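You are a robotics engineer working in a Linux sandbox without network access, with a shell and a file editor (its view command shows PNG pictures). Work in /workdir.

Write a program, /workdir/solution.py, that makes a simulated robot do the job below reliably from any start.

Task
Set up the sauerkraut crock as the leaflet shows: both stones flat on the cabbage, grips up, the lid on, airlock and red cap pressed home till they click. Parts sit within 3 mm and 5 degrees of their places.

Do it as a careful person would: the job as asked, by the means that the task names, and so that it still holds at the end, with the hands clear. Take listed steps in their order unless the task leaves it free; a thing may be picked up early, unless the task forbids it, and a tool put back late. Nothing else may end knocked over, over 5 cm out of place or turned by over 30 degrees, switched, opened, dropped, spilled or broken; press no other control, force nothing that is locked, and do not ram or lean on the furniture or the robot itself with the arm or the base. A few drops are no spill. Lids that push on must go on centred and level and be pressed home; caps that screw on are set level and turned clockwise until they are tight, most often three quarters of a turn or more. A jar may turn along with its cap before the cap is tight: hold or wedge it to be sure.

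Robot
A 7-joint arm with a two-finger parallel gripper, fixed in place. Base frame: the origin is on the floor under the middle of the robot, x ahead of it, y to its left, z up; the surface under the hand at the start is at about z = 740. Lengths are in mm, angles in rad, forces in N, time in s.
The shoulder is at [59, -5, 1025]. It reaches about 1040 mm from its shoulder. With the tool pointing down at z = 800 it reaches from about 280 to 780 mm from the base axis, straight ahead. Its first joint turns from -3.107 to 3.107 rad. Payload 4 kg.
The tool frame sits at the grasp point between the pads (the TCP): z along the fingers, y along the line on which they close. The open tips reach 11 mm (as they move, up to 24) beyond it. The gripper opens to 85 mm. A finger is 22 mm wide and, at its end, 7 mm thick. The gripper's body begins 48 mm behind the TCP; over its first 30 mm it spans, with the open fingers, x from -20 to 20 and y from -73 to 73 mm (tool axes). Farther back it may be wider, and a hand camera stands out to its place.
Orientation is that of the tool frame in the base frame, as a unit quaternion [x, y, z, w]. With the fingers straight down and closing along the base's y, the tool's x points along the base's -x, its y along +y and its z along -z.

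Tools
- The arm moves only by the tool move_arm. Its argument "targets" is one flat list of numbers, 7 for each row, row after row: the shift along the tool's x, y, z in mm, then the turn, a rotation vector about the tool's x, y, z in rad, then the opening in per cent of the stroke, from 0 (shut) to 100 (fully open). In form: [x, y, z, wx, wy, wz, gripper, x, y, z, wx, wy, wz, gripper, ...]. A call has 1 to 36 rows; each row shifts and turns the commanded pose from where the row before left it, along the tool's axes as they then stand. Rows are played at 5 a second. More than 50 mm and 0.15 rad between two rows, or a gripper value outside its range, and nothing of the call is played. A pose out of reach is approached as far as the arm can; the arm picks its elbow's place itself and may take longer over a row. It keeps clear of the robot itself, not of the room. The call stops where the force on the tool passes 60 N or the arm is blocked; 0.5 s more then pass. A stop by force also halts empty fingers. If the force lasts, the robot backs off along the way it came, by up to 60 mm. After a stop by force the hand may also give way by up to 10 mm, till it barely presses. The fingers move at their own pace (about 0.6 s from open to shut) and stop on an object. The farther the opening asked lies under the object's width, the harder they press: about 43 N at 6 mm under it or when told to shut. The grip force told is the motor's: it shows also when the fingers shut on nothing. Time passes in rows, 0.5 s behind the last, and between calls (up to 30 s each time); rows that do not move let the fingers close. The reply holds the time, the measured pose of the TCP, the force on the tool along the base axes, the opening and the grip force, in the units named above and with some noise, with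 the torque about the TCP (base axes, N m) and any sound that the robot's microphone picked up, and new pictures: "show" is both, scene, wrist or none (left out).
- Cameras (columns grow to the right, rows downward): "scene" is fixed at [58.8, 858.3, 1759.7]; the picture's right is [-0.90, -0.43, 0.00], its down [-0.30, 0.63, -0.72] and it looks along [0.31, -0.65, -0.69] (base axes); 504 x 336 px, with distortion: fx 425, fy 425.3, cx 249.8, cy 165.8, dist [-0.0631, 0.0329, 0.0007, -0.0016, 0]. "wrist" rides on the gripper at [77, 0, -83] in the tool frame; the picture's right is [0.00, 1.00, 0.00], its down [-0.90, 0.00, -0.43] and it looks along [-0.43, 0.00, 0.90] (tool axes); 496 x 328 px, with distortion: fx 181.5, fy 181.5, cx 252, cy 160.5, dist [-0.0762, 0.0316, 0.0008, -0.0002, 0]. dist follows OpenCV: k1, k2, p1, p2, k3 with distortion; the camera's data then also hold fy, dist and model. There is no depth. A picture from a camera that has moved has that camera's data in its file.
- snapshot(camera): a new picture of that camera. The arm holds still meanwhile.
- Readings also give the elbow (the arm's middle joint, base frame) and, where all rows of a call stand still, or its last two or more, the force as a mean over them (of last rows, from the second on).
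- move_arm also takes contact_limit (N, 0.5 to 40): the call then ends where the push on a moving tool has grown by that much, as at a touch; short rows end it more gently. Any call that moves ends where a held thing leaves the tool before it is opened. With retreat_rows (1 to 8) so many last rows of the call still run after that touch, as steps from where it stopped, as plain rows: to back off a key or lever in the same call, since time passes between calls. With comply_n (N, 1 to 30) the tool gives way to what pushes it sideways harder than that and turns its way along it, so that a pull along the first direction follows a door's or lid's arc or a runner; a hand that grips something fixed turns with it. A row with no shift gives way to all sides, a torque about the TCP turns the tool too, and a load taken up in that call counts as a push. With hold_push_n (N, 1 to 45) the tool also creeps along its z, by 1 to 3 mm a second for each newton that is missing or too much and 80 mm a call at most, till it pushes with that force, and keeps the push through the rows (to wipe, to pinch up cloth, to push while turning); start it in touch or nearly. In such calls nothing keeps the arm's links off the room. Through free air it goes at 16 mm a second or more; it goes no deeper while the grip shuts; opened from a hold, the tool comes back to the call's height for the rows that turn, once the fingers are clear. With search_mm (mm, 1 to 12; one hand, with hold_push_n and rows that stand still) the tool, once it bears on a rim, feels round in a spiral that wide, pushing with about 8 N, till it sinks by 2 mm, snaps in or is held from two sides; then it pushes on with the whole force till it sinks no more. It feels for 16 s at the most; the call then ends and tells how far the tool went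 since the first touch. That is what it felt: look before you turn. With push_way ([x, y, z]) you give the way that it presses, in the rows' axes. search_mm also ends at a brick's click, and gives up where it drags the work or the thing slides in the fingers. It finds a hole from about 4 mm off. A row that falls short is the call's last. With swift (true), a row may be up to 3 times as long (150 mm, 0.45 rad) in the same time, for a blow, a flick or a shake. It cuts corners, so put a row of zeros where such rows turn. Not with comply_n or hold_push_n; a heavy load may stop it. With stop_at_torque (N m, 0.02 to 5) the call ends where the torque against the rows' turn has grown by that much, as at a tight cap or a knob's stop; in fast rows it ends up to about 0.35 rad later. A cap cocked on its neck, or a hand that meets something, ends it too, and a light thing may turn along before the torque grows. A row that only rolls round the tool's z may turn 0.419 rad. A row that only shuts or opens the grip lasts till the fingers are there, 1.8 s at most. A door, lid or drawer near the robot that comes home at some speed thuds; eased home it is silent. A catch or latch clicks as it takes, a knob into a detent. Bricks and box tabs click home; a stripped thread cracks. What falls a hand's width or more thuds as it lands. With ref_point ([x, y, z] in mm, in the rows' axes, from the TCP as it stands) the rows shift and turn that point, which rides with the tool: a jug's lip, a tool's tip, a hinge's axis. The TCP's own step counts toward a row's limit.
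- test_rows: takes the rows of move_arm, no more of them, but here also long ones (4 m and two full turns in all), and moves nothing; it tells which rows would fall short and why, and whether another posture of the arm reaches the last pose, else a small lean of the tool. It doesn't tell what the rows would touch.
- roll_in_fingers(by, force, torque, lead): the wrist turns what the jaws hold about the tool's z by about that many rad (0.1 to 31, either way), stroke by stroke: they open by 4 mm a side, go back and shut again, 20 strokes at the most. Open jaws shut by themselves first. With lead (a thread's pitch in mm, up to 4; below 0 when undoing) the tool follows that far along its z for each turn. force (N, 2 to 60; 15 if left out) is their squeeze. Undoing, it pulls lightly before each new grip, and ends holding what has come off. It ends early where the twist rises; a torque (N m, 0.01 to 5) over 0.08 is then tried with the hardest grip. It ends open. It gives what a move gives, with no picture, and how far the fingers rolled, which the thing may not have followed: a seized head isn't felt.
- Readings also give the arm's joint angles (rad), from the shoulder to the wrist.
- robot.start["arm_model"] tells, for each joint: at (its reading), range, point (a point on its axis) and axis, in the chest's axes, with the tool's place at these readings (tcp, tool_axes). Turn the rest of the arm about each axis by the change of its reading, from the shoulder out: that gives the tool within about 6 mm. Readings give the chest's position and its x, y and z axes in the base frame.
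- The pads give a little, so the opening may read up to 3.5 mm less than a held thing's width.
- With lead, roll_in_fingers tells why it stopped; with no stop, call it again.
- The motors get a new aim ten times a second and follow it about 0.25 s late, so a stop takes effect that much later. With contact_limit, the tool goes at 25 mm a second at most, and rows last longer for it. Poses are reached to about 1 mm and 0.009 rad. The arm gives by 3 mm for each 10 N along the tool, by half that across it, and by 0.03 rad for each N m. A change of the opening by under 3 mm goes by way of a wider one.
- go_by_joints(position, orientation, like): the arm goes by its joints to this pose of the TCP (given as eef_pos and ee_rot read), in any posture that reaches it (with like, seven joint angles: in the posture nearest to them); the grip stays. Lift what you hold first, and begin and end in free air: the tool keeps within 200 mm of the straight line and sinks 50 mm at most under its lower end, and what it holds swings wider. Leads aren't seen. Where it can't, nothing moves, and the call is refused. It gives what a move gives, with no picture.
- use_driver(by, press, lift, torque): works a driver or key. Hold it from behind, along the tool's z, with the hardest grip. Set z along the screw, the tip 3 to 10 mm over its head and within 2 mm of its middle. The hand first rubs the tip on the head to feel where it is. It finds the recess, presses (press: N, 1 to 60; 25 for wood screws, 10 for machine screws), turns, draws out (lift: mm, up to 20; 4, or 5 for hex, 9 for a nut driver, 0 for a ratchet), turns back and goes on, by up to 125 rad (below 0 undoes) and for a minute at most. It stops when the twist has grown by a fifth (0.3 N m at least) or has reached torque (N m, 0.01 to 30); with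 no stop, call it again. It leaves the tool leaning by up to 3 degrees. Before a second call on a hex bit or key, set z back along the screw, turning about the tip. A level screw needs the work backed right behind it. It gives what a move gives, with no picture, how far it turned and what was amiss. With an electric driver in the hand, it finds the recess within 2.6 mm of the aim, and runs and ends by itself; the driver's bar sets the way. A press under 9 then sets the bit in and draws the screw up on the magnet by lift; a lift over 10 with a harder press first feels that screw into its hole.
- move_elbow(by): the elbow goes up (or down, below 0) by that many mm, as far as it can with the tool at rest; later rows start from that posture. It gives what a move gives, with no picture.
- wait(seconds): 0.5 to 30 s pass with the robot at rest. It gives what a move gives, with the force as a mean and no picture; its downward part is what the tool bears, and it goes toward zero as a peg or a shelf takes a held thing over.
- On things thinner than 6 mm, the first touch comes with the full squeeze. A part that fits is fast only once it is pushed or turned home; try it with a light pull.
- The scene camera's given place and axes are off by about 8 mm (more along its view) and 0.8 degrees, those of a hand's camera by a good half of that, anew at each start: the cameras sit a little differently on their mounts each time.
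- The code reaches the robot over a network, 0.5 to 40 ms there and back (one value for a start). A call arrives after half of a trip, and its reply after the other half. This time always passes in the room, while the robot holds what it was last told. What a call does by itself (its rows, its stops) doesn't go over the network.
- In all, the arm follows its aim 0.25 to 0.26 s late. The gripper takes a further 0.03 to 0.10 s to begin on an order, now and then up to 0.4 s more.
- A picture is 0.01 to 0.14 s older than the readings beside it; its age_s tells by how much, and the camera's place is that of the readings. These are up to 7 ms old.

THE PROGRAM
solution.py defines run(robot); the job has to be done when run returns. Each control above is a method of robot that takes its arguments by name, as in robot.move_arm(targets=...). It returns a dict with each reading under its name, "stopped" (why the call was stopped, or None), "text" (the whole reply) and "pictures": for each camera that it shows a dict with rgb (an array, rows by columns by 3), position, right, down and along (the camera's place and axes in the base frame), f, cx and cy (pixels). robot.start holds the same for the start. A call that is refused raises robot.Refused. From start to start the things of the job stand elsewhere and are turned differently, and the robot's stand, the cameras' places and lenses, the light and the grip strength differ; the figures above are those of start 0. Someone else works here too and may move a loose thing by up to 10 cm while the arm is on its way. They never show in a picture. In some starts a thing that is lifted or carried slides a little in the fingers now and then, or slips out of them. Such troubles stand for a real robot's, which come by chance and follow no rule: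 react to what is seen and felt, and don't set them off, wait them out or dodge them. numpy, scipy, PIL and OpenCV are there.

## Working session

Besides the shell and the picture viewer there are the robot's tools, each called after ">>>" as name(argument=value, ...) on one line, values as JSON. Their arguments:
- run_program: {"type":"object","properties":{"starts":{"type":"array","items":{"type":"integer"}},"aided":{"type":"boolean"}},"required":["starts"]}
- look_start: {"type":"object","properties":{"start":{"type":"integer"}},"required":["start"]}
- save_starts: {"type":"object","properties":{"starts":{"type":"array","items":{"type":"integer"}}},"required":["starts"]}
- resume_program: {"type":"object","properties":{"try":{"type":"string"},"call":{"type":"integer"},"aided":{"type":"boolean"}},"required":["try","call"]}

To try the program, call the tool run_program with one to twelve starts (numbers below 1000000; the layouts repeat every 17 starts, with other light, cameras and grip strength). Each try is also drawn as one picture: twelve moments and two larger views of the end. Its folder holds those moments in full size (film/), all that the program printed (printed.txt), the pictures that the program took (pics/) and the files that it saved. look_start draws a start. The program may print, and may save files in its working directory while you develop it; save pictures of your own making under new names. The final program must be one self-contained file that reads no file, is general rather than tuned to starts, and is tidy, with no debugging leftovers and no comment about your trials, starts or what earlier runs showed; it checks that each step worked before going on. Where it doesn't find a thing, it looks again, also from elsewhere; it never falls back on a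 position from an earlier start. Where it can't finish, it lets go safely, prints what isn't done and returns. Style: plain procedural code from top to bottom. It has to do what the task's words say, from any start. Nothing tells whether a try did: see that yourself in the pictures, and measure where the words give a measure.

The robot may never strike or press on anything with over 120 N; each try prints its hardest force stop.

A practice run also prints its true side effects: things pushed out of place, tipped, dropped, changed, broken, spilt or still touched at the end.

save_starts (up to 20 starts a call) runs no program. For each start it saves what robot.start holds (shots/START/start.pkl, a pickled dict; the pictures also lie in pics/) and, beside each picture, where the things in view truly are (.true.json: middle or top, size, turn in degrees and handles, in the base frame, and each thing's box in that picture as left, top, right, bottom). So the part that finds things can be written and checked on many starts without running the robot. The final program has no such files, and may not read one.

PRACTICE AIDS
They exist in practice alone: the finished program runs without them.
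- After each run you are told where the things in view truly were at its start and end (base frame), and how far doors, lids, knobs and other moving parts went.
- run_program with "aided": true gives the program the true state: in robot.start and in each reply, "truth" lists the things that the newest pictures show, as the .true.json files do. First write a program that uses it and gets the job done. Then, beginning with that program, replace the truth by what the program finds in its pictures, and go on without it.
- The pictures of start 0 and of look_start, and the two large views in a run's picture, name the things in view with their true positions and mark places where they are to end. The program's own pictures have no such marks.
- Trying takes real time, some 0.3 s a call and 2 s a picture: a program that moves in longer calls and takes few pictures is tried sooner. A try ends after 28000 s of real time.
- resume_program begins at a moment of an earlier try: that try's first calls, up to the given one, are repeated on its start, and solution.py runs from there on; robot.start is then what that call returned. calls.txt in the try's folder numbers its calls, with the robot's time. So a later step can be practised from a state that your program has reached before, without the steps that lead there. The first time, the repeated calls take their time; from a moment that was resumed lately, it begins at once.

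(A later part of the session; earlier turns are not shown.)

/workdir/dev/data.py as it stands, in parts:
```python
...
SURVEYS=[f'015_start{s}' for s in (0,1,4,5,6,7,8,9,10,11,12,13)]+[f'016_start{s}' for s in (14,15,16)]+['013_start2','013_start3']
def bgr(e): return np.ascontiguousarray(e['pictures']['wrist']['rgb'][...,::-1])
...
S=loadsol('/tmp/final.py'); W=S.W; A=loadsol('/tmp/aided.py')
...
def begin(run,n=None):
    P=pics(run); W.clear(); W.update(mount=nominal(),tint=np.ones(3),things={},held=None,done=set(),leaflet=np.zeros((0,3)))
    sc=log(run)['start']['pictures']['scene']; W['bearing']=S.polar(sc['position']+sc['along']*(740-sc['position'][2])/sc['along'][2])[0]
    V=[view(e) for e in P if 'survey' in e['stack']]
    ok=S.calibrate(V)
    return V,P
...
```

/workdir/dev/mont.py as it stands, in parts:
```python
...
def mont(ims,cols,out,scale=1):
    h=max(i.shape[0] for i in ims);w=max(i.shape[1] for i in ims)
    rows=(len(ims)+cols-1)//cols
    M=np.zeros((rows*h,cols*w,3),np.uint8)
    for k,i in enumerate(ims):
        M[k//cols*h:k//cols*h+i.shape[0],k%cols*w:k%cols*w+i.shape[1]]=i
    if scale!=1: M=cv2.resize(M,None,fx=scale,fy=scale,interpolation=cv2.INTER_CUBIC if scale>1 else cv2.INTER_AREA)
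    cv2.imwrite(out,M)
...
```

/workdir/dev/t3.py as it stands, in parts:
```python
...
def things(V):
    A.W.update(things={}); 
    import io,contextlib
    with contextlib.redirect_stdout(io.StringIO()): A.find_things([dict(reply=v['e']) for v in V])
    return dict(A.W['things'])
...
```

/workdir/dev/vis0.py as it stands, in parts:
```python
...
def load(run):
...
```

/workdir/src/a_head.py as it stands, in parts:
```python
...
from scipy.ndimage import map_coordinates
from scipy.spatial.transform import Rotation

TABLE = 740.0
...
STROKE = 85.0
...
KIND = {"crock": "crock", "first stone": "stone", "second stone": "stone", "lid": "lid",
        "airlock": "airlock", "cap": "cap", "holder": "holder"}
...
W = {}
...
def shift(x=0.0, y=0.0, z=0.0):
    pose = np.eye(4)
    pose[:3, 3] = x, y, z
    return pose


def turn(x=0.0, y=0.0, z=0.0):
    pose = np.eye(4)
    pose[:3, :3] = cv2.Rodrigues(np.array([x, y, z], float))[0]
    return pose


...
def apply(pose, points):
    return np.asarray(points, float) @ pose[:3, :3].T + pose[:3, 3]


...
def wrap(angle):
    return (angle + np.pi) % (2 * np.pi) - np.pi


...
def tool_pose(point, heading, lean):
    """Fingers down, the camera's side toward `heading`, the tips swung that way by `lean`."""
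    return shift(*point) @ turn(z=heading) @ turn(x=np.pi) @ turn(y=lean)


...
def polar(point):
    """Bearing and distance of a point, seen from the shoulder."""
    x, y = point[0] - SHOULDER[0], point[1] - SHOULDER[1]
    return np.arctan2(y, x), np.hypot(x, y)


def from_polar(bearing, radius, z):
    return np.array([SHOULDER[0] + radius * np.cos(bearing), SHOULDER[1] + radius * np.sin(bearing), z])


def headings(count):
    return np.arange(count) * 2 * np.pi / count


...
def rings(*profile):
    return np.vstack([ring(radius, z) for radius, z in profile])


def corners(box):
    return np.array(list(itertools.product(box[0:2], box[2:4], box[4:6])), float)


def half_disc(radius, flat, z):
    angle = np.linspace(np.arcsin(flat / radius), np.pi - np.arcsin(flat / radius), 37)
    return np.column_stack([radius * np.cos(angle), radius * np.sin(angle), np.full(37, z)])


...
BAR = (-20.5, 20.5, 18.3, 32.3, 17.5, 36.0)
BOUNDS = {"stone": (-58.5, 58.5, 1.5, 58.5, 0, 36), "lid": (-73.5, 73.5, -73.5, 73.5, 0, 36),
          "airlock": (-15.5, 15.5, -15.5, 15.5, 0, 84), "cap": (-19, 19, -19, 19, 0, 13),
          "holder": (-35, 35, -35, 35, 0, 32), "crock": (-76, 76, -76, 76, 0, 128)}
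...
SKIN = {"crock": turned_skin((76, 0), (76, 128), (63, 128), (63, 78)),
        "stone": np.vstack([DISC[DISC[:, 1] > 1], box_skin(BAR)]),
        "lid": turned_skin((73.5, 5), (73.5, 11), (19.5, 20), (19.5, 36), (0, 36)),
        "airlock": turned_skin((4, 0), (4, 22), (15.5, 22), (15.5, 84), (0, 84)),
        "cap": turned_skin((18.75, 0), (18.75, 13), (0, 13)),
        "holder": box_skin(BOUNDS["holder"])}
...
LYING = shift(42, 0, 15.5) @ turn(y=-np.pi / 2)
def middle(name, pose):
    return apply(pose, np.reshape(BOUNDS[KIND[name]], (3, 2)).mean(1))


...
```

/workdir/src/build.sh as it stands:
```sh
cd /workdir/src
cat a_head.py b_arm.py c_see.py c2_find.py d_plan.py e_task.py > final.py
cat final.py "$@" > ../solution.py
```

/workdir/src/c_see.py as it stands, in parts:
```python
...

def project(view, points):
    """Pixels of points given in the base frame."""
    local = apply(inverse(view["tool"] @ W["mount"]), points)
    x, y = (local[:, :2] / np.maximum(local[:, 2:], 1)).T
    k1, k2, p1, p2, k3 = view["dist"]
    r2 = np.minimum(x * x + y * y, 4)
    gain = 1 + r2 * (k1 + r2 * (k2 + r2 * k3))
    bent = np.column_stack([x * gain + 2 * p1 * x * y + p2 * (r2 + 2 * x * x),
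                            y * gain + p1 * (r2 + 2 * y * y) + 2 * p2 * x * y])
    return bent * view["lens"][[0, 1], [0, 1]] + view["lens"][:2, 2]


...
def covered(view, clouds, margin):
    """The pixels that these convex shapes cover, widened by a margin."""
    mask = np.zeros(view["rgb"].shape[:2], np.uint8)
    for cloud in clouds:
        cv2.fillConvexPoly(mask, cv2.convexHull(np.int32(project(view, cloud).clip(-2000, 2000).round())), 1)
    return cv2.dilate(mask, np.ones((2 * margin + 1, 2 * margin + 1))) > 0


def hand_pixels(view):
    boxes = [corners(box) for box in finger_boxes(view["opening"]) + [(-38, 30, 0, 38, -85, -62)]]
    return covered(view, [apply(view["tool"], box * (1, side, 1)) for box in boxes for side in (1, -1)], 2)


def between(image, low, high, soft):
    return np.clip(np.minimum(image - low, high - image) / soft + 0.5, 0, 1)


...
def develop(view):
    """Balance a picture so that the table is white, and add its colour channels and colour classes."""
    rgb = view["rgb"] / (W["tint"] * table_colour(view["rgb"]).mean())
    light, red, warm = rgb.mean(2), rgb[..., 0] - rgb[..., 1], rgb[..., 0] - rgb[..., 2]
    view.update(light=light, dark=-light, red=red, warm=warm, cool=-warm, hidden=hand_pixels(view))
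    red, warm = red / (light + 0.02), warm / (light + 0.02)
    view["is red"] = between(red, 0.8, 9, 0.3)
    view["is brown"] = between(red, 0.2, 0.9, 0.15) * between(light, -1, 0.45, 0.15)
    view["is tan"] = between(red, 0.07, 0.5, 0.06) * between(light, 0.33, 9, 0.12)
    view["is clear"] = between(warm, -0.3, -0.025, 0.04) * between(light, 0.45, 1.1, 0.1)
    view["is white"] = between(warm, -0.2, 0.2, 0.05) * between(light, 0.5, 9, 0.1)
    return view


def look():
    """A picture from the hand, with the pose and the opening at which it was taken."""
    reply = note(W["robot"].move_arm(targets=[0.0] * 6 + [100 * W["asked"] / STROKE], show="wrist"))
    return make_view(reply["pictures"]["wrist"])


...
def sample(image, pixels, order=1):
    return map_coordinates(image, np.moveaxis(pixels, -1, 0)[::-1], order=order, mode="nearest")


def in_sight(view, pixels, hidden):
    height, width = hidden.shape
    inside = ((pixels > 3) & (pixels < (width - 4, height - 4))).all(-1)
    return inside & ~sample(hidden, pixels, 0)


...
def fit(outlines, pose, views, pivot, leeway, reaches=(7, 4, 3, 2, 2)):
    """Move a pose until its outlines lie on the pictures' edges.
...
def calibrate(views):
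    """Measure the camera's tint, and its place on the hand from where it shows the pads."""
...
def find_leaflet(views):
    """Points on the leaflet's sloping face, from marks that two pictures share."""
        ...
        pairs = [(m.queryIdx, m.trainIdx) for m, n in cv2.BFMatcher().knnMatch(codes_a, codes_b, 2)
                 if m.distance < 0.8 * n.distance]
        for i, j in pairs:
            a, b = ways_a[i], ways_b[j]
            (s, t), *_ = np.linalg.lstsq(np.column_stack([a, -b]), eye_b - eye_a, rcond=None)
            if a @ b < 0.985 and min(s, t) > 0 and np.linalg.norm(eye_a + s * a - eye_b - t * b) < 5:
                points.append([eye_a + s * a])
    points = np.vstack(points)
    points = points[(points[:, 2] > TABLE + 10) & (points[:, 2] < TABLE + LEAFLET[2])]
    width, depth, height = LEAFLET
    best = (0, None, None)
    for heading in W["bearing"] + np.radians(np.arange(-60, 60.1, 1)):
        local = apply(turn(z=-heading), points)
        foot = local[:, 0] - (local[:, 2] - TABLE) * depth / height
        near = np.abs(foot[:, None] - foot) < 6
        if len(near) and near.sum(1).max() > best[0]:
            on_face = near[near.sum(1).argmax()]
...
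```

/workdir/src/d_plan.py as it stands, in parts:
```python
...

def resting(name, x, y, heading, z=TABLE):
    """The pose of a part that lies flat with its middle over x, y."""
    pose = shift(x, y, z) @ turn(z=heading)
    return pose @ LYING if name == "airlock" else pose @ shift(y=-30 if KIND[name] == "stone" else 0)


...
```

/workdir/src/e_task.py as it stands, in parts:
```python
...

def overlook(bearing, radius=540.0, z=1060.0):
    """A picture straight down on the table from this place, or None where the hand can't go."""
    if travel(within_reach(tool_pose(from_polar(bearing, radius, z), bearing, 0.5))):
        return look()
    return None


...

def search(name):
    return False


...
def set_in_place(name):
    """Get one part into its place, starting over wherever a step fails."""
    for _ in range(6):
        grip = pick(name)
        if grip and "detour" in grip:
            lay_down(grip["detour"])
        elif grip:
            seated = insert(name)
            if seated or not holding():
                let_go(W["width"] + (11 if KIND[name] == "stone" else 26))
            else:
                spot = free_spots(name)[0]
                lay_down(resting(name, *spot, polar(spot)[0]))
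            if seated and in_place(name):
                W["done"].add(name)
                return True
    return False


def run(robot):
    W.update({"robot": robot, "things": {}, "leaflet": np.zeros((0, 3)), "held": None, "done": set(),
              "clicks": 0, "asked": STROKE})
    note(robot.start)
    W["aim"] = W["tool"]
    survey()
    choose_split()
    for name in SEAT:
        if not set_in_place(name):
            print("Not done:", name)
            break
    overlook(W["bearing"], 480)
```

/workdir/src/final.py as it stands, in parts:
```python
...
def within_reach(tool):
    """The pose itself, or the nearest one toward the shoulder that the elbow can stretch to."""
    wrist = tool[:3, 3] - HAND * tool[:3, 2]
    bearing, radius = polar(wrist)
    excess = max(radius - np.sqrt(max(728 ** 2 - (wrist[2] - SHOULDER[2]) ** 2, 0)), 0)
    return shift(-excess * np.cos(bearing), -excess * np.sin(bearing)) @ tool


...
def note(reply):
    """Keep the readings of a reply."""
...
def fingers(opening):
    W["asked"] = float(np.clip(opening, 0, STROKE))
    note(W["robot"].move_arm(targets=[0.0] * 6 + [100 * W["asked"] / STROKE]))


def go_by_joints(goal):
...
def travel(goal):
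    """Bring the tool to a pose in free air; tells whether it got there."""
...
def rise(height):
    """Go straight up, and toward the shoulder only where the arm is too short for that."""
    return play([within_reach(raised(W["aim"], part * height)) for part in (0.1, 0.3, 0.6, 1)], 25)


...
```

View /workdir/viz/a.png

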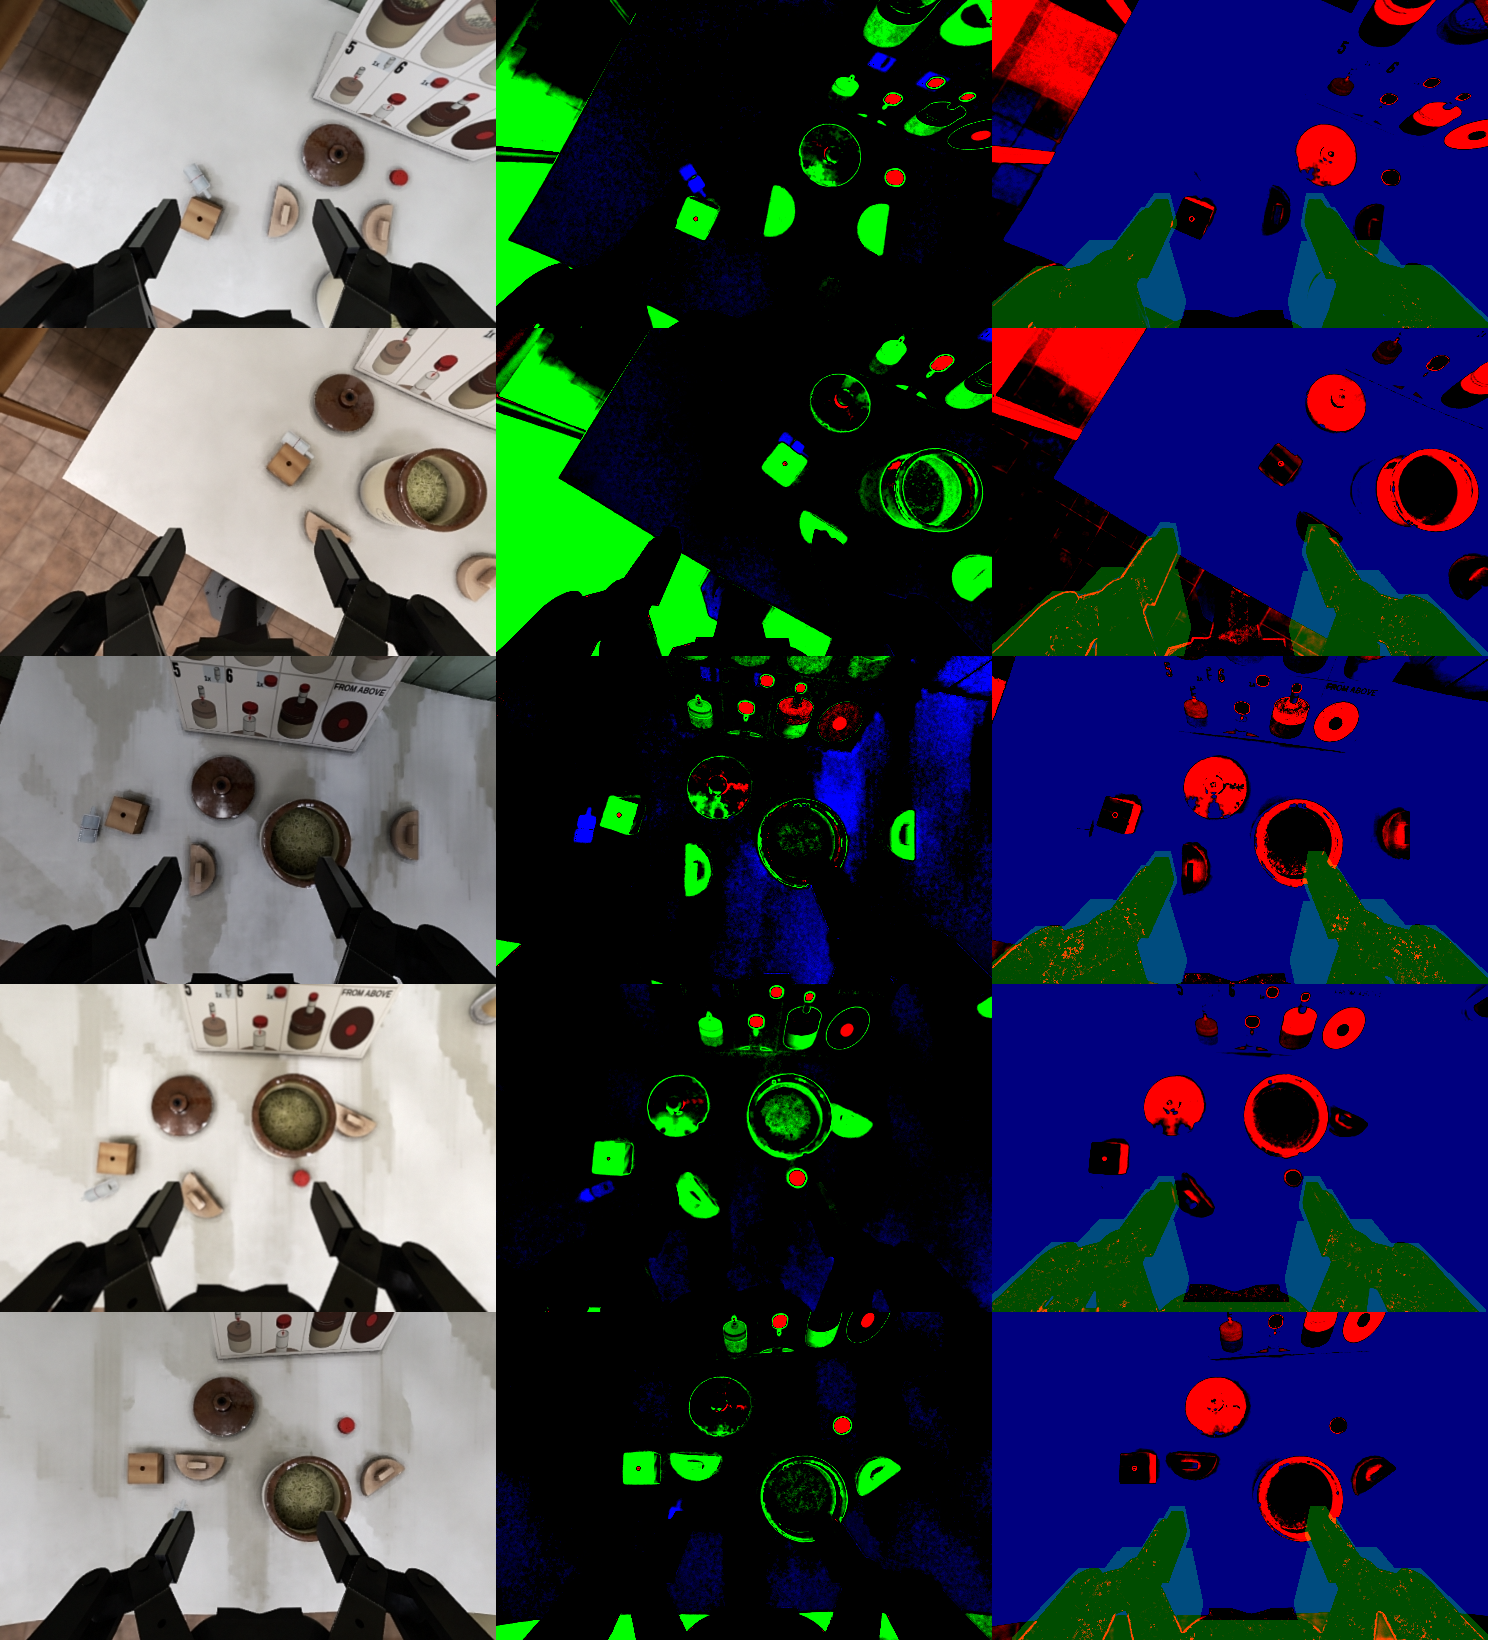

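```bash
cd /workdir; python - <<'E'
p='/workdir/src/c_see.py'; s=open(p).read()
s=s.replace('between(warm, -0.3, -0.025, 0.04) * between(light, 0.45, 1.1, 0.1)','between(red, -0.3, -0.02, 0.05) * between(light, 0.45, 9, 0.1)')
s=s.replace('(-38, 30, 0, 38, -85, -62)','(-38, 38, 0, 38, -85, -59)')
s=s.replace('between(light, 0.33, 9, 0.12)','between(light, 0.25, 9, 0.12)')
open(p,'w').write(s)
E
cat > src/c2_find.py <<'E'


# ---------------------------------------------------------------- recognising things

# The colour class of each kind, the height at which its shape shows best, and its number of headings.
LOOKS = {"crock": ("is brown", 122, 1), "lid": ("is brown", 11, 1), "cap": ("is red", 7, 1),
         "holder": ("is tan", 20, 36), "stone": ("is tan", 10, 36), "airlock": ("is clear", 15.5, 48)}
BAND = rings((74.7, 95.5), (74.7, 123), (72.7, 126.5))
HALF = np.vstack([half_disc(57.85, 1.4, 0.5), half_disc(57.85, 1.4, 16.9)])
BODY, STEM = rings((15.5, 22), (15.5, 84)), rings((4, 0), (4, 22))
OUTLINES = {"crock": [(BAND, "dark", [])],
            "stone": [(HALF, "red", [corners(BAR)])],
            "lid": [(rings((73.2, 10.2), (73.2, 12.1)), "dark", [rings((19.5, 20), (19.5, 36))])],
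            "cap": [(rings((17.6, 0), (18.65, 3), (18.65, 12.6)), "red", [])],
            "holder": [(corners(BOUNDS["holder"]), "red", [])],
            "airlock": [(BODY, "cool", [STEM]), (STEM, "cool", [BODY])]}


def distance_outside(kind, x, y):
    """How far points lie outside a thing's shape from above, with its middle at the origin."""
    if kind == "stone":
        return np.maximum(np.hypot(x, y + 30) - 58, -28.5 - y)
    if kind == "holder":
        return np.maximum(abs(x), abs(y)) - 35
    if kind == "airlock":
        return np.minimum(np.maximum(abs(x + 11) - 31, abs(y) - 15.5), np.maximum(abs(x - 30) - 12, abs(y) - 5))
    if kind == "crock":
        return abs(np.hypot(x, y) - 68) - 7
    return np.hypot(x, y) - BOUNDS[kind][1]


def from_above(views, channel, grid):
    """A colour class at a grid of points, as the mean over the pictures that show them."""
    total, count = 0.006, 0.02
    for view in views:
        pixels = project(view, grid.reshape(-1, 3))
        seen = in_sight(view, pixels, view["hidden"])
        total, count = total + seen * sample(view[channel], pixels), count + seen
    return np.float32(total / count).reshape(grid.shape[:2])


def level_grid(centre, reach, cell, z):
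    steps = np.arange(-int(reach / cell), int(reach / cell) + 1) * cell
    return np.dstack(np.broadcast_arrays(centre[0] + steps, centre[1] + steps[:, None], z))


def scan(kind, views, centre, reach, floor=TABLE):
    """The pose near `centre` at which a kind's shape and colour fit best, and a score up to 1."""
    channel, height, count = LOOKS[kind]
    cell, size = 2.0 if reach < 300 else 3.0, np.abs(SKIN[kind][:, :2]).max() + 45
    grid = level_grid(centre, reach + size, cell, floor + height)
    plan = from_above(views, channel, grid)
    allowed = np.linalg.norm(grid[..., :2] - centre[:2], axis=2) <= reach
    allowed &= (grid[..., :2] @ W["table"][:, :2].T + W["table"][:, 2] < 0).all(2)
    best = (-1.0, None)
    for angle in headings(count):
        outside = distance_outside(kind, *np.moveaxis(apply(turn(z=-angle), level_grid((0, 0), size, cell, 0)), 2, 0)[:2])
        inner, outer = outside < 0, (outside > 1.5) & (outside < 11)
        scores = np.where(allowed, cv2.filter2D(plan, -1, inner / inner.sum() - outer / outer.sum()), -1)
        if scores.max() > best[0]:
            best = (scores.max(), resting(kind, *grid.reshape(-1, 3)[scores.argmax(), :2], angle, floor))
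    return best


def screened(views, clouds):
    """The pictures with the pixels of these convex shapes taken as hidden."""
    return [dict(view, hidden=view["hidden"] | covered(view, clouds, 2)) for view in views]


def find_table(views):
    """The edges of the table top, as rows a, b, c with a x + b y + c below 0 inside."""
    grid = level_grid(from_polar(W["bearing"], 500, 0), 700, 10, TABLE)
    white = cv2.erode(np.uint8(from_above(views, "is white", grid) > 0.6), np.ones((3, 3)))
    _, labels, stats, _ = cv2.connectedComponentsWithStats(white)
    return ConvexHull(grid[labels == 1 + stats[1:, cv2.CC_STAT_AREA].argmax(), :2]).equations
E
python - <<'E'
p='/workdir/src/d_plan.py'; s=open(p).read()
s=s.replace('''def resting(name, x, y, heading, z=TABLE):''','''def resting(kind, x, y, heading, z=TABLE):''').replace('''return pose @ LYING if name == "airlock" else pose @ shift(y=-30 if KIND[name] == "stone" else 0)''','''return pose @ LYING if kind == "airlock" else pose @ shift(y=-30 if kind == "stone" else 0)''').replace('resting(name, *spot','resting(KIND[name], *spot')
open(p,'w').write(s)
p='/workdir/src/e_task.py'; s=open(p).read()
s=s.replace('resting(name, *spot','resting(KIND[name], *spot')
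open(p,'w').write(s)
p='/workdir/src/a_head.py'; s=open(p).read()
s=s.replace('from scipy.spatial.transform','from scipy.spatial import ConvexHull\nfrom scipy.spatial.transform')
open(p,'w').write(s)
E
cd dev; cat > t5.py <<'E'
from data import *
from t3 import things
import time
np.set_printoptions(precision=1)
def err(n,p,T):
    k=S.KIND[n]; t=min([T[m] for m in T if S.KIND[m]==k],key=lambda q:np.linalg.norm(S.middle(n,q)-S.middle(n,p)))
    d=np.linalg.norm(S.middle(n,t)-S.middle(n,p))
    ax=2 if k=='airlock' else 0
    a=np.degrees(S.wrap(np.arctan2(p[1,ax],p[0,ax])-np.arctan2(t[1,ax],t[0,ax])))
    if k=='holder': a=(a+45)%90-45
    return d,(a if k in('stone','holder','airlock') else 0)
if __name__=='__main__':
  for run in SURVEYS:
    V,P=begin(run); T=things(V); t0=time.time()
    W['leaflet']=S.find_leaflet(V); W['table']=S.find_table(V); c=S.from_polar(W['bearing'],520,0)
    out=''; VV=V
    for n in ('crock','lid','cap','holder','first stone','second stone','airlock'):
        k=S.KIND[n]
        sc,p=S.scan(k,VV,c,520)
        p2,sh=S.fit(S.OUTLINES[k],p,VV,S.shift(*S.middle(n,p)),(5,5,0,0,0,.1*(S.LOOKS[k][2]>1)),(3,2,2,2))
        VV=S.screened(VV,[S.apply(p2,S.SKIN[k])]+([W['leaflet']] if n=='crock' else []))
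        sc2=S.scan(k,VV,c,520)[0] if n!='first stone' else 0
        out+='%s %.2f/%.2f %.0f>%.1f,%.0f %.1f|'%(n[:2],sc,sc2,err(n,p,T)[0],*err(n,p2,T),sh)
    print(run[9:],out,'%.0fs'%(time.time()-t0))
E
python t5.py
```

```text
0 cr 0.14/0.14 653>653.3,0 0.2|li 0.74/0.16 4>5.5,0 0.6|ca 0.84/0.17 3>3.6,0 0.7|ho 0.72/0.64 6>5.1,-0 0.9|fi 0.83/0.00 6>4.1,-0 0.9|se 0.73/0.29 3>3.9,0 0.6|ai 0.46/0.18 5>4.3,-1 0.5| 6s
1 cr 0.57/0.08 1>1.0,0 0.6|li 0.74/0.15 1>0.5,0 0.8|ca 0.67/0.15 2>1.1,0 1.0|ho 0.73/0.70 185>182.2,-8 0.2|fi 0.74/0.00 5>1.5,1 0.9|se 0.55/0.27 198>195.6,128 0.2|ai 0.53/0.16 22>21.5,-178 0.7| 6s
4 cr 0.54/0.09 1>0.5,0 0.8|li 0.79/0.15 1>0.5,0 0.7|ca 0.87/0.15 2>0.7,0 1.0|ho 0.67/0.61 203>205.0,32 0.4|fi 0.67/0.00 6>0.9,0 1.0|se 0.53/0.36 220>218.4,45 0.3|ai 0.37/0.22 2>0.7,0 0.6| 6s
5 cr 0.52/0.10 1>2.3,0 0.6|li 0.78/0.15 3>1.1,0 0.7|ca 0.85/0.16 3>1.9,0 0.8|ho 0.58/0.58 195>200.7,38 0.3|fi 0.70/0.00 1>2.1,1 0.9|se 0.56/0.29 224>216.7,72 0.2|ai 0.34/0.18 3>1.6,176 0.4| 6s
6 cr 0.61/0.09 1>1.4,0 0.7|li 0.81/0.16 1>1.4,0 0.8|ca 0.84/0.16 1>1.7,0 1.0|ho 0.69/0.63 1>1.7,1 0.9|fi 0.79/0.00 4>2.7,-0 0.8|se 0.74/0.20 2>1.4,-0 0.9|ai 0.51/0.50 2>0.9,0 0.6| 5s
7 cr 0.54/0.18 1>1.8,0 0.5|li 0.76/0.15 4>3.8,0 0.6|ca 0.83/0.15 5>2.3,0 0.7|ho 0.61/0.60 435>436.3,-15 0.2|fi 0.82/0.00 3>3.7,-0 0.9|se 0.54/0.39 310>305.6,25 0.2|ai 0.54/0.17 2>4.2,0 0.5| 7s
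8 cr 0.57/0.10 5>3.2,0 0.6|li 0.17/0.14 347>349.2,0 0.3|ca 0.87/0.33 3>3.9,0 0.8|ho 0.59/0.58 166>165.6,23 0.2|fi 0.67/0.00 10>3.9,0 1.0|se 0.37/0.33 177>178.5,-12 0.2|ai 0.18/0.17 361>361.0,-51 0.0| 6s
9 cr 0.57/0.09 1>0.5,0 0.8|li 0.80/0.14 1>1.8,0 0.7|ca 0.85/0.16 2>1.7,0 0.9|ho 0.68/0.61 6>1.3,0 0.9|fi 0.77/0.00 1>1.5,1 0.9|se 0.75/0.19 1>1.2,1 0.9|ai 0.47/0.20 2>2.2,-0 0.5| 6s
10 cr 0.58/0.09 1>0.3,0 0.8|li 0.81/0.16 1>0.9,0 0.8|ca 0.88/0.15 2>1.0,0 0.9|ho 0.64/0.59 4>0.5,0 0.9|fi 0.73/0.00 1>0.4,0 0.8|se 0.69/0.19 3>0.7,-0 0.8|ai 0.69/0.44 1>0.6,0 1.0| 6s
11 cr 0.56/0.09 4>3.7,0 0.6|li 0.87/0.15 5>4.8,0 0.6|ca 0.82/0.15 3>3.2,0 0.6|ho 0.58/0.54 215>212.5,-0 0.2|fi 0.62/0.00 3>3.7,2 0.5|se 0.53/0.34 258>255.3,118 0.2|ai 0.41/0.17 8>5.7,1 0.7| 6s
12 cr 0.58/0.11 1>2.5,0 0.6|li 0.27/0.27 4>5.5,0 0.8|ca 0.87/0.19 3>3.3,0 0.9|ho 0.62/0.60 512>510.6,-15 0.2|fi 0.76/0.00 4>2.7,-0 0.9|se 0.48/0.39 413>416.6,-70 0.1|ai 0.60/0.17 1>2.4,2 0.8| 5s
13 cr 0.54/0.09 4>1.8,0 0.7|li 0.71/0.14 3>2.7,0 0.6|ca 0.87/0.16 2>2.0,0 0.6|ho 0.69/0.60 8>2.9,-0 1.0|fi 0.80/0.00 4>1.6,0 0.9|se 0.79/0.20 5>1.6,1 1.0|ai 0.44/0.17 2>1.3,-0 0.6| 5s
14 cr 0.52/0.09 2>2.0,0 0.5|li 0.79/0.15 3>2.1,0 0.6|ca 0.86/0.16 3>2.7,0 0.8|ho 0.69/0.62 5>2.6,0 0.8|fi 0.88/0.00 3>3.1,-0 0.8|se 0.86/0.19 2>3.7,-1 0.7|ai 0.52/0.20 4>3.4,-0 0.6| 6s
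15 cr 0.56/0.09 2>2.5,0 0.8|li 0.88/0.15 3>3.3,0 0.7|ca 0.88/0.15 2>1.5,0 0.7|ho 0.60/0.59 561>556.9,34 0.2|fi 0.67/0.00 1>2.8,-0 0.8|se 0.51/0.30 136>138.4,-40 0.2|ai 0.52/0.18 2>2.3,-1 0.5| 6s
16 cr 0.25/0.08 6>2.9,0 0.6|li 0.81/0.15 3>4.2,0 0.6|ca 0.85/0.15 4>2.5,0 0.7|ho 0.70/0.61 4>1.9,1 0.8|fi 0.78/0.00 3>2.7,1 0.8|se 0.75/0.19 2>4.3,-0 0.8|ai 0.55/0.18 2>1.9,2 0.6| 6s
2 cr 0.54/0.08 2>1.5,0 0.5|li 0.85/0.15 2>1.5,0 0.7|ca 0.84/0.16 4>2.6,0 0.9|ho 0.63/0.61 541>542.8,2 0.2|fi 0.69/0.00 3>2.3,1 1.0|se 0.54/0.30 211>208.7,-168 0.2|ai 0.28/0.18 9>16.3,-176 0.3| 6s
3 cr 0.54/0.09 3>2.6,0 0.6|li 0.80/0.15 3>2.6,0 0.6|ca 0.87/0.16 4>2.1,0 1.0|ho 0.63/0.62 263>262.9,-6 0.2|fi 0.83/0.00 6>2.7,-0 1.0|se 0.54/0.31 247>251.5,123 0.2|ai 0.40/0.18 3>3.5,-1 0.6| 5s
```

```bash
cd /workdir/dev; cat > t4.py <<'E'
from data import *
from t3 import things
ims=[]
for run,k in (('015_start8',2),('015_start12',2),('015_start6',2),('015_start10',2)):
    V,P=begin(run); W['leaflet']=S.find_leaflet(V); W['table']=S.find_table(V)
    v=V[k]; im=bgr(v['e']).copy(); m=S.covered(v,[W['leaflet']],2); im[m]=im[m]//2+np.uint8([100,0,0]); im[v['hidden']]//=2
    c=S.from_polar(W['bearing'],520,0); g=S.level_grid(c,492,3,755)
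    ok=(g[...,:2]@W['table'][:,:2].T+W['table'][:,2]<0).all(2)
    VV=S.screened(V,[W['leaflet']])
    pl=np.uint8(255*np.dstack([S.from_above(VV,ch,g) for ch in ('is clear','is tan','is brown')])); pl[~ok]=pl[~ok]//2+60
    ims+=[im,pl[:328]]
mont(ims,4,'/workdir/viz/a.png')
E
python t4.py
```

```text
(no output)
```

View /workdir/viz/a.png

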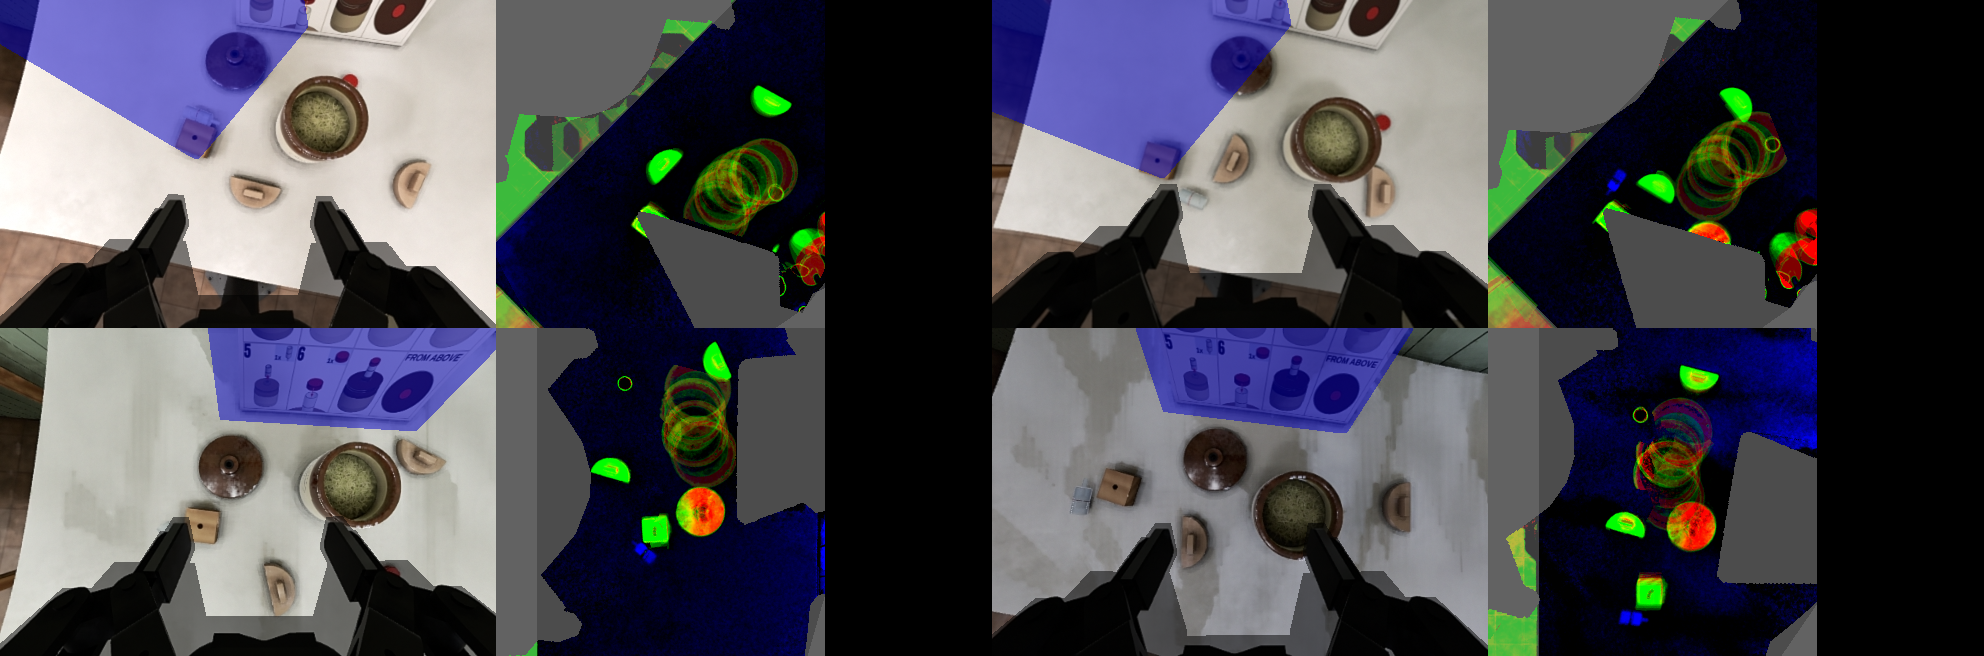

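```bash
cd /workdir; python - <<'E'
p='/workdir/src/c_see.py'; s=open(p).read()
s=s.replace('''    view["is clear"]''','''    view["is wood"] = view["is tan"] * between(warm, 0.38, 9, 0.4)
    view["is clear"]''')
s=s.replace('points[:, 2] > TABLE + 10)','points[:, 2] > TABLE + 40)')
open(p,'w').write(s)
p='/workdir/src/c2_find.py'; s=open(p).read()
s=s.replace('"holder": ("is tan"','"holder": ("is wood"')
open(p,'w').write(s)
p='/workdir/src/e_task.py'; s=open(p).read()
a=s.index('def overlook('); b=s.index('def search(')
s=s[:a]+'''def overlook(bearing, radius, lean=0.5):
    """A picture down on the table from this place, or None where the hand can't go."""
    if travel(within_reach(tool_pose(from_polar(bearing, radius, 1060), bearing, lean))):
        return look()
    return None


def survey():
    """Look over the table where the scene camera points, and find everything."""
    scene = W["robot"].start["pictures"]["scene"]
    aim = scene["position"] + scene["along"] * (TABLE - scene["position"][2]) / scene["along"][2]
    W["bearing"] = bearing = polar(aim)[0]
    fingers(STROKE)
    rise(max(1090 - W["aim"][2, 3], 1))
    go_by_joints(tool_pose(from_polar(bearing, 480, 1090), bearing, 0.3))
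    views = [overlook(bearing + side, 450) for side in (0, 0.55)]
    views += [overlook(bearing + side, 620, 0.75) for side in (0.35, 0, -0.35)]
    views += [overlook(bearing - 0.55, 450)]
    views = [view for view in views if view]
    calibrate(views)
    find_things(views)


'''+s[b:]
s=s.replace('''"clicks": 0, "asked": STROKE})''','''"clicks": 0, "asked": STROKE, "tint": np.ones(3), "mount": MOUNT})''')
open(p,'w').write(s)
p='/workdir/src/c_see.py'; s=open(p).read()
s=s.replace('''def project(view, points):''','''# Where the hand camera sits in the tool frame, by design; calibrate() corrects it.
MOUNT = shift(77, 0, -83.3) @ turn(y=np.radians(-25.5)) @ turn(z=np.pi / 2)


def project(view, points):''')
open(p,'w').write(s)
E
cat > src/shim_survey.py <<'E'

def find_things(views): pass
def _run(robot):
    W.update({"robot": robot, "things": {}, "leaflet": np.zeros((0, 3)), "held": None, "done": set(), "clicks": 0, "asked": STROKE, "tint": np.ones(3), "mount": MOUNT})
    note(robot.start); W["aim"] = W["tool"]
    survey()
E
python - <<'E'
import pickle,glob,numpy as np
for s in (0,3,8,11):
    st=pickle.load(open(f'/workdir/shots/{s}/start.pkl','rb')); p=st['pictures']['wrist']
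    from scipy.spatial.transform import Rotation as R
    M=R.from_quat(st['ee_rot']).as_matrix()
    print(M.T@(np.array(p['position'])-st['eef_pos']), np.degrees(np.arctan2(*(M.T@p['along'])[[0,2]])), M.T@p['right'])
E
sh src/build.sh shim_log.py shim_survey.py
```

```text
[ 76.4   0.8 -83.3] -25.486253814825297 [ 2.9e-03  1.0e+00 -6.0e-04]
[ 77.8  -0.6 -83.4] -25.470980591017515 [-0.0016  1.     -0.002 ]
[ 77.03284577   1.1        -83.65423285] -25.435710077120422 [ 9.7999802e-05  1.0000000e+00 -1.0001980e-03]
[ 76.4  -0.8 -83.4] -25.61435191745311 [-4.0e-04  1.0e+00 -1.9e-03]
```

>>> run_program(starts=[17,18,19,20,21,22,23,24,25], aided=true)

```text
start 17: the program ran to its end; ended at 37 s after 15 calls; force stops 0; side effects: none; picture: runs/017_start17/film.png
truly, at the start (base frame, mm): stoneware crock middle [408.0, -87.0, 804.0], turned -78.0 degrees; weighting stone middle [527.0, 129.0, 758.0], turned -166.0 degrees; weighting stone middle [584.0, -80.0, 758.0], turned 14.0 degrees; crock lid middle [696.0, 79.0, 758.0], turned -97.0 degrees; airlock middle [507.0, 333.0, 756.0], turned 151.0 degrees; red airlock cap middle [715.0, -89.0, 746.0], turned 89.0 degrees; airlock holder middle [440.0, 295.0, 756.0], turned -87.0 degrees
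truly, at the end (base frame, mm): stoneware crock middle [408.0, -87.0, 804.0], turned -78.0 degrees; weighting stone middle [527.0, 129.0, 758.0], turned -166.0 degrees; weighting stone middle [584.0, -80.0, 758.0], turned 14.0 degrees; crock lid middle [696.0, 79.0, 758.0], turned -97.0 degrees; airlock middle [507.0, 333.0, 756.0], turned 151.0 degrees; red airlock cap middle [715.0, -89.0, 746.0], turned 89.0 degrees
END done [] t 36.7 calls 15 pics 6 cpu 2

start 18: the program ran to its end; ended at 34 s after 15 calls; force stops 0; side effects: none; picture: runs/017_start18/film.png
truly, at the start (base frame, mm): stoneware crock middle [626.0, -247.0, 804.0], turned -70.0 degrees; weighting stone middle [740.0, 200.0, 758.0], turned -76.0 degrees; weighting stone middle [624.0, -418.0, 758.0], turned -37.0 degrees; crock lid middle [602.0, -2.0, 758.0], turned -135.0 degrees; airlock middle [434.0, 17.0, 756.0], turned 124.0 degrees; red airlock cap middle [402.0, -220.0, 746.0], turned -87.0 degrees
truly, at the end (base frame, mm): stoneware crock middle [626.0, -247.0, 804.0], turned -70.0 degrees; weighting stone middle [740.0, 200.0, 758.0], turned -76.0 degrees; weighting stone middle [624.0, -418.0, 758.0], turned -37.0 degrees; crock lid middle [602.0, -2.0, 758.0], turned -135.0 degrees; airlock middle [434.0, 17.0, 756.0], turned 124.0 degrees; red airlock cap middle [402.0, -220.0, 746.0], turned -87.0 degrees
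END done [] t 33.9 calls 15 pics 6 cpu 1

start 19: the program ran to its end; ended at 39 s after 15 calls; force stops 0; side effects: none; picture: runs/017_start19/film.png
truly, at the start (base frame, mm): stoneware crock middle [703.0, -37.0, 804.0], turned 89.0 degrees; weighting stone middle [519.0, 150.0, 758.0], turned 43.0 degrees; weighting stone middle [718.0, -196.0, 758.0], turned 68.0 degrees; crock lid middle [735.0, 206.0, 758.0], turned -90.0 degrees; airlock middle [517.0, 386.0, 756.0], turned 27.0 degrees; red airlock cap middle [583.0, -87.0, 746.0], turned 25.0 degrees; airlock holder middle [600.0, 345.0, 756.0], turned -90.0 degrees
truly, at the end (base frame, mm): stoneware crock middle [703.0, -37.0, 804.0], turned 89.0 degrees; weighting stone middle [519.0, 150.0, 758.0], turned 43.0 degrees; weighting stone middle [718.0, -196.0, 758.0], turned 68.0 degrees; crock lid middle [735.0, 206.0, 758.0], turned -90.0 degrees; airlock middle [517.0, 386.0, 756.0], turned 27.0 degrees; red airlock cap middle [583.0, -87.0, 746.0], turned 25.0 degrees
END done [] t 38.7 calls 15 pics 6 cpu 1

start 20: the program ran to its end; ended at 40 s after 15 calls; force stops 0; side effects: none; picture: runs/017_start20/film.png
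truly, at the start (base frame, mm): stoneware crock middle [656.0, -176.0, 804.0], turned 5.0 degrees; weighting stone middle [488.0, -35.0, 758.0], turned 6.0 degrees; weighting stone middle [413.0, -288.0, 758.0], turned -158.0 degrees; crock lid middle [694.0, 41.0, 758.0], turned -104.0 degrees; airlock middle [532.0, 84.0, 756.0], turned -105.0 degrees; red airlock cap middle [730.0, -312.0, 746.0], turned 79.0 degrees
truly, at the end (base frame, mm): stoneware crock middle [656.0, -176.0, 804.0], turned 5.0 degrees; weighting stone middle [488.0, -35.0, 758.0], turned 6.0 degrees; weighting stone middle [413.0, -288.0, 758.0], turned -158.0 degrees; crock lid middle [694.0, 41.0, 758.0], turned -104.0 degrees; airlock middle [532.0, 84.0, 756.0], turned -105.0 degrees; red airlock cap middle [730.0, -312.0, 746.0], turned 79.0 degrees
END done [] t 39.7 calls 15 pics 6 cpu 1

start 21: the program ran to its end; ended at 36 s after 15 calls; force stops 0; side effects: none; picture: runs/017_start21/film.png
truly, at the start (base frame, mm): stoneware crock middle [662.0, -17.0, 804.0], turned 83.0 degrees; weighting stone middle [408.0, 182.0, 758.0], turned 16.0 degrees; weighting stone middle [515.0, -207.0, 758.0], turned -97.0 degrees; crock lid middle [734.0, 319.0, 758.0], turned 92.0 degrees; airlock middle [562.0, 152.0, 756.0], turned -49.0 degrees; red airlock cap middle [466.0, -32.0, 746.0], turned -95.0 degrees; airlock holder middle [550.0, 345.0, 756.0], turned -90.0 degrees
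truly, at the end (base frame, mm): stoneware crock middle [662.0, -17.0, 804.0], turned 83.0 degrees; weighting stone middle [408.0, 182.0, 758.0], turned 16.0 degrees; weighting stone middle [515.0, -207.0, 758.0], turned -97.0 degrees; crock lid middle [734.0, 319.0, 758.0], turned 92.0 degrees; airlock middle [562.0, 152.0, 756.0], turned -49.0 degrees; red airlock cap middle [466.0, -32.0, 746.0], turned -95.0 degrees
END done [] t 36.0 calls 15 pics 6 cpu 1

start 22: the program ran to its end; ended at 37 s after 15 calls; force stops 0; side effects: none; picture: runs/017_start22/film.png
truly, at the start (base frame, mm): stoneware crock middle [664.0, -126.0, 804.0], turned -6.0 degrees; weighting stone middle [457.0, 213.0, 758.0], turned -105.0 degrees; weighting stone middle [463.0, -259.0, 758.0], turned 115.0 degrees; crock lid middle [668.0, 69.0, 758.0], turned -1.0 degrees; airlock middle [776.0, 217.0, 756.0], turned -142.0 degrees; red airlock cap middle [800.0, -117.0, 746.0], turned 145.0 degrees
truly, at the end (base frame, mm): stoneware crock middle [664.0, -126.0, 804.0], turned -6.0 degrees; weighting stone middle [457.0, 213.0, 758.0], turned -105.0 degrees; weighting stone middle [463.0, -259.0, 758.0], turned 115.0 degrees; crock lid middle [668.0, 69.0, 758.0], turned -1.0 degrees; airlock middle [776.0, 217.0, 756.0], turned -142.0 degrees; red airlock cap middle [800.0, -117.0, 746.0], turned 145.0 degrees
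END done [] t 37.3 calls 15 pics 6 cpu 1

start 23: the program ran to its end; ended at 36 s after 15 calls; force stops 0; side effects: none; picture: runs/017_start23/film.png
truly, at the start (base frame, mm): stoneware crock middle [664.0, -145.0, 804.0], turned 158.0 degrees; weighting stone middle [435.0, -42.0, 758.0], turned -164.0 degrees; weighting stone middle [743.0, -357.0, 758.0], turned 66.0 degrees; crock lid middle [701.0, 89.0, 758.0], turned -86.0 degrees; airlock middle [527.0, 206.0, 756.0], turned 131.0 degrees; red airlock cap middle [472.0, -296.0, 746.0], turned -1.0 degrees; airlock holder middle [565.0, 144.0, 756.0], turned -93.0 degrees
truly, at the end (base frame, mm): stoneware crock middle [664.0, -145.0, 804.0], turned 158.0 degrees; weighting stone middle [435.0, -42.0, 758.0], turned -164.0 degrees; weighting stone middle [743.0, -357.0, 758.0], turned 66.0 degrees; crock lid middle [701.0, 89.0, 758.0], turned -86.0 degrees; airlock middle [527.0, 206.0, 756.0], turned 131.0 degrees; red airlock cap middle [472.0, -296.0, 746.0], turned -1.0 degrees
END done [] t 36.3 calls 15 pics 6 cpu 1

start 24: the program ran to its end; ended at 38 s after 15 calls; force stops 0; side effects: none; picture: runs/017_start24/film.png
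truly, at the start (base frame, mm): stoneware crock middle [708.0, -128.0, 804.0], turned -119.0 degrees; weighting stone middle [458.0, -43.0, 758.0], turned 47.0 degrees; weighting stone middle [524.0, -242.0, 758.0], turned 129.0 degrees; crock lid middle [525.0, 133.0, 758.0], turned -18.0 degrees; airlock middle [797.0, 192.0, 756.0], turned 113.0 degrees; red airlock cap middle [768.0, -323.0, 746.0], turned 55.0 degrees
truly, at the end (base frame, mm): stoneware crock middle [708.0, -128.0, 804.0], turned -119.0 degrees; weighting stone middle [458.0, -43.0, 758.0], turned 47.0 degrees; weighting stone middle [524.0, -242.0, 758.0], turned 129.0 degrees; crock lid middle [525.0, 133.0, 758.0], turned -18.0 degrees; airlock middle [797.0, 192.0, 756.0], turned 113.0 degrees; red airlock cap middle [768.0, -323.0, 746.0], turned 55.0 degrees
END done [] t 38.1 calls 15 pics 6 cpu 1

start 25: the program ran to its end; ended at 36 s after 15 calls; force stops 0; side effects: none; picture: runs/017_start25/film.png
truly, at the start (base frame, mm): stoneware crock middle [538.0, 478.0, 804.0], turned -44.0 degrees; weighting stone middle [352.0, 426.0, 758.0], turned 132.0 degrees; weighting stone middle [675.0, 246.0, 758.0], turned 29.0 degrees; crock lid middle [494.0, 716.0, 758.0], turned -44.0 degrees; airlock middle [353.0, 637.0, 756.0], turned -144.0 degrees; red airlock cap middle [696.0, 519.0, 746.0], turned -110.0 degrees
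truly, at the end (base frame, mm): stoneware crock middle [538.0, 478.0, 804.0], turned -44.0 degrees; weighting stone middle [352.0, 426.0, 758.0], turned 132.0 degrees; weighting stone middle [675.0, 246.0, 758.0], turned 29.0 degrees; crock lid middle [494.0, 716.0, 758.0], turned -44.0 degrees; airlock middle [353.0, 637.0, 756.0], turned -144.0 degrees; red airlock cap middle [696.0, 519.0, 746.0], turned -110.0 degrees
END done [] t 36.3 calls 15 pics 6 cpu 1
```

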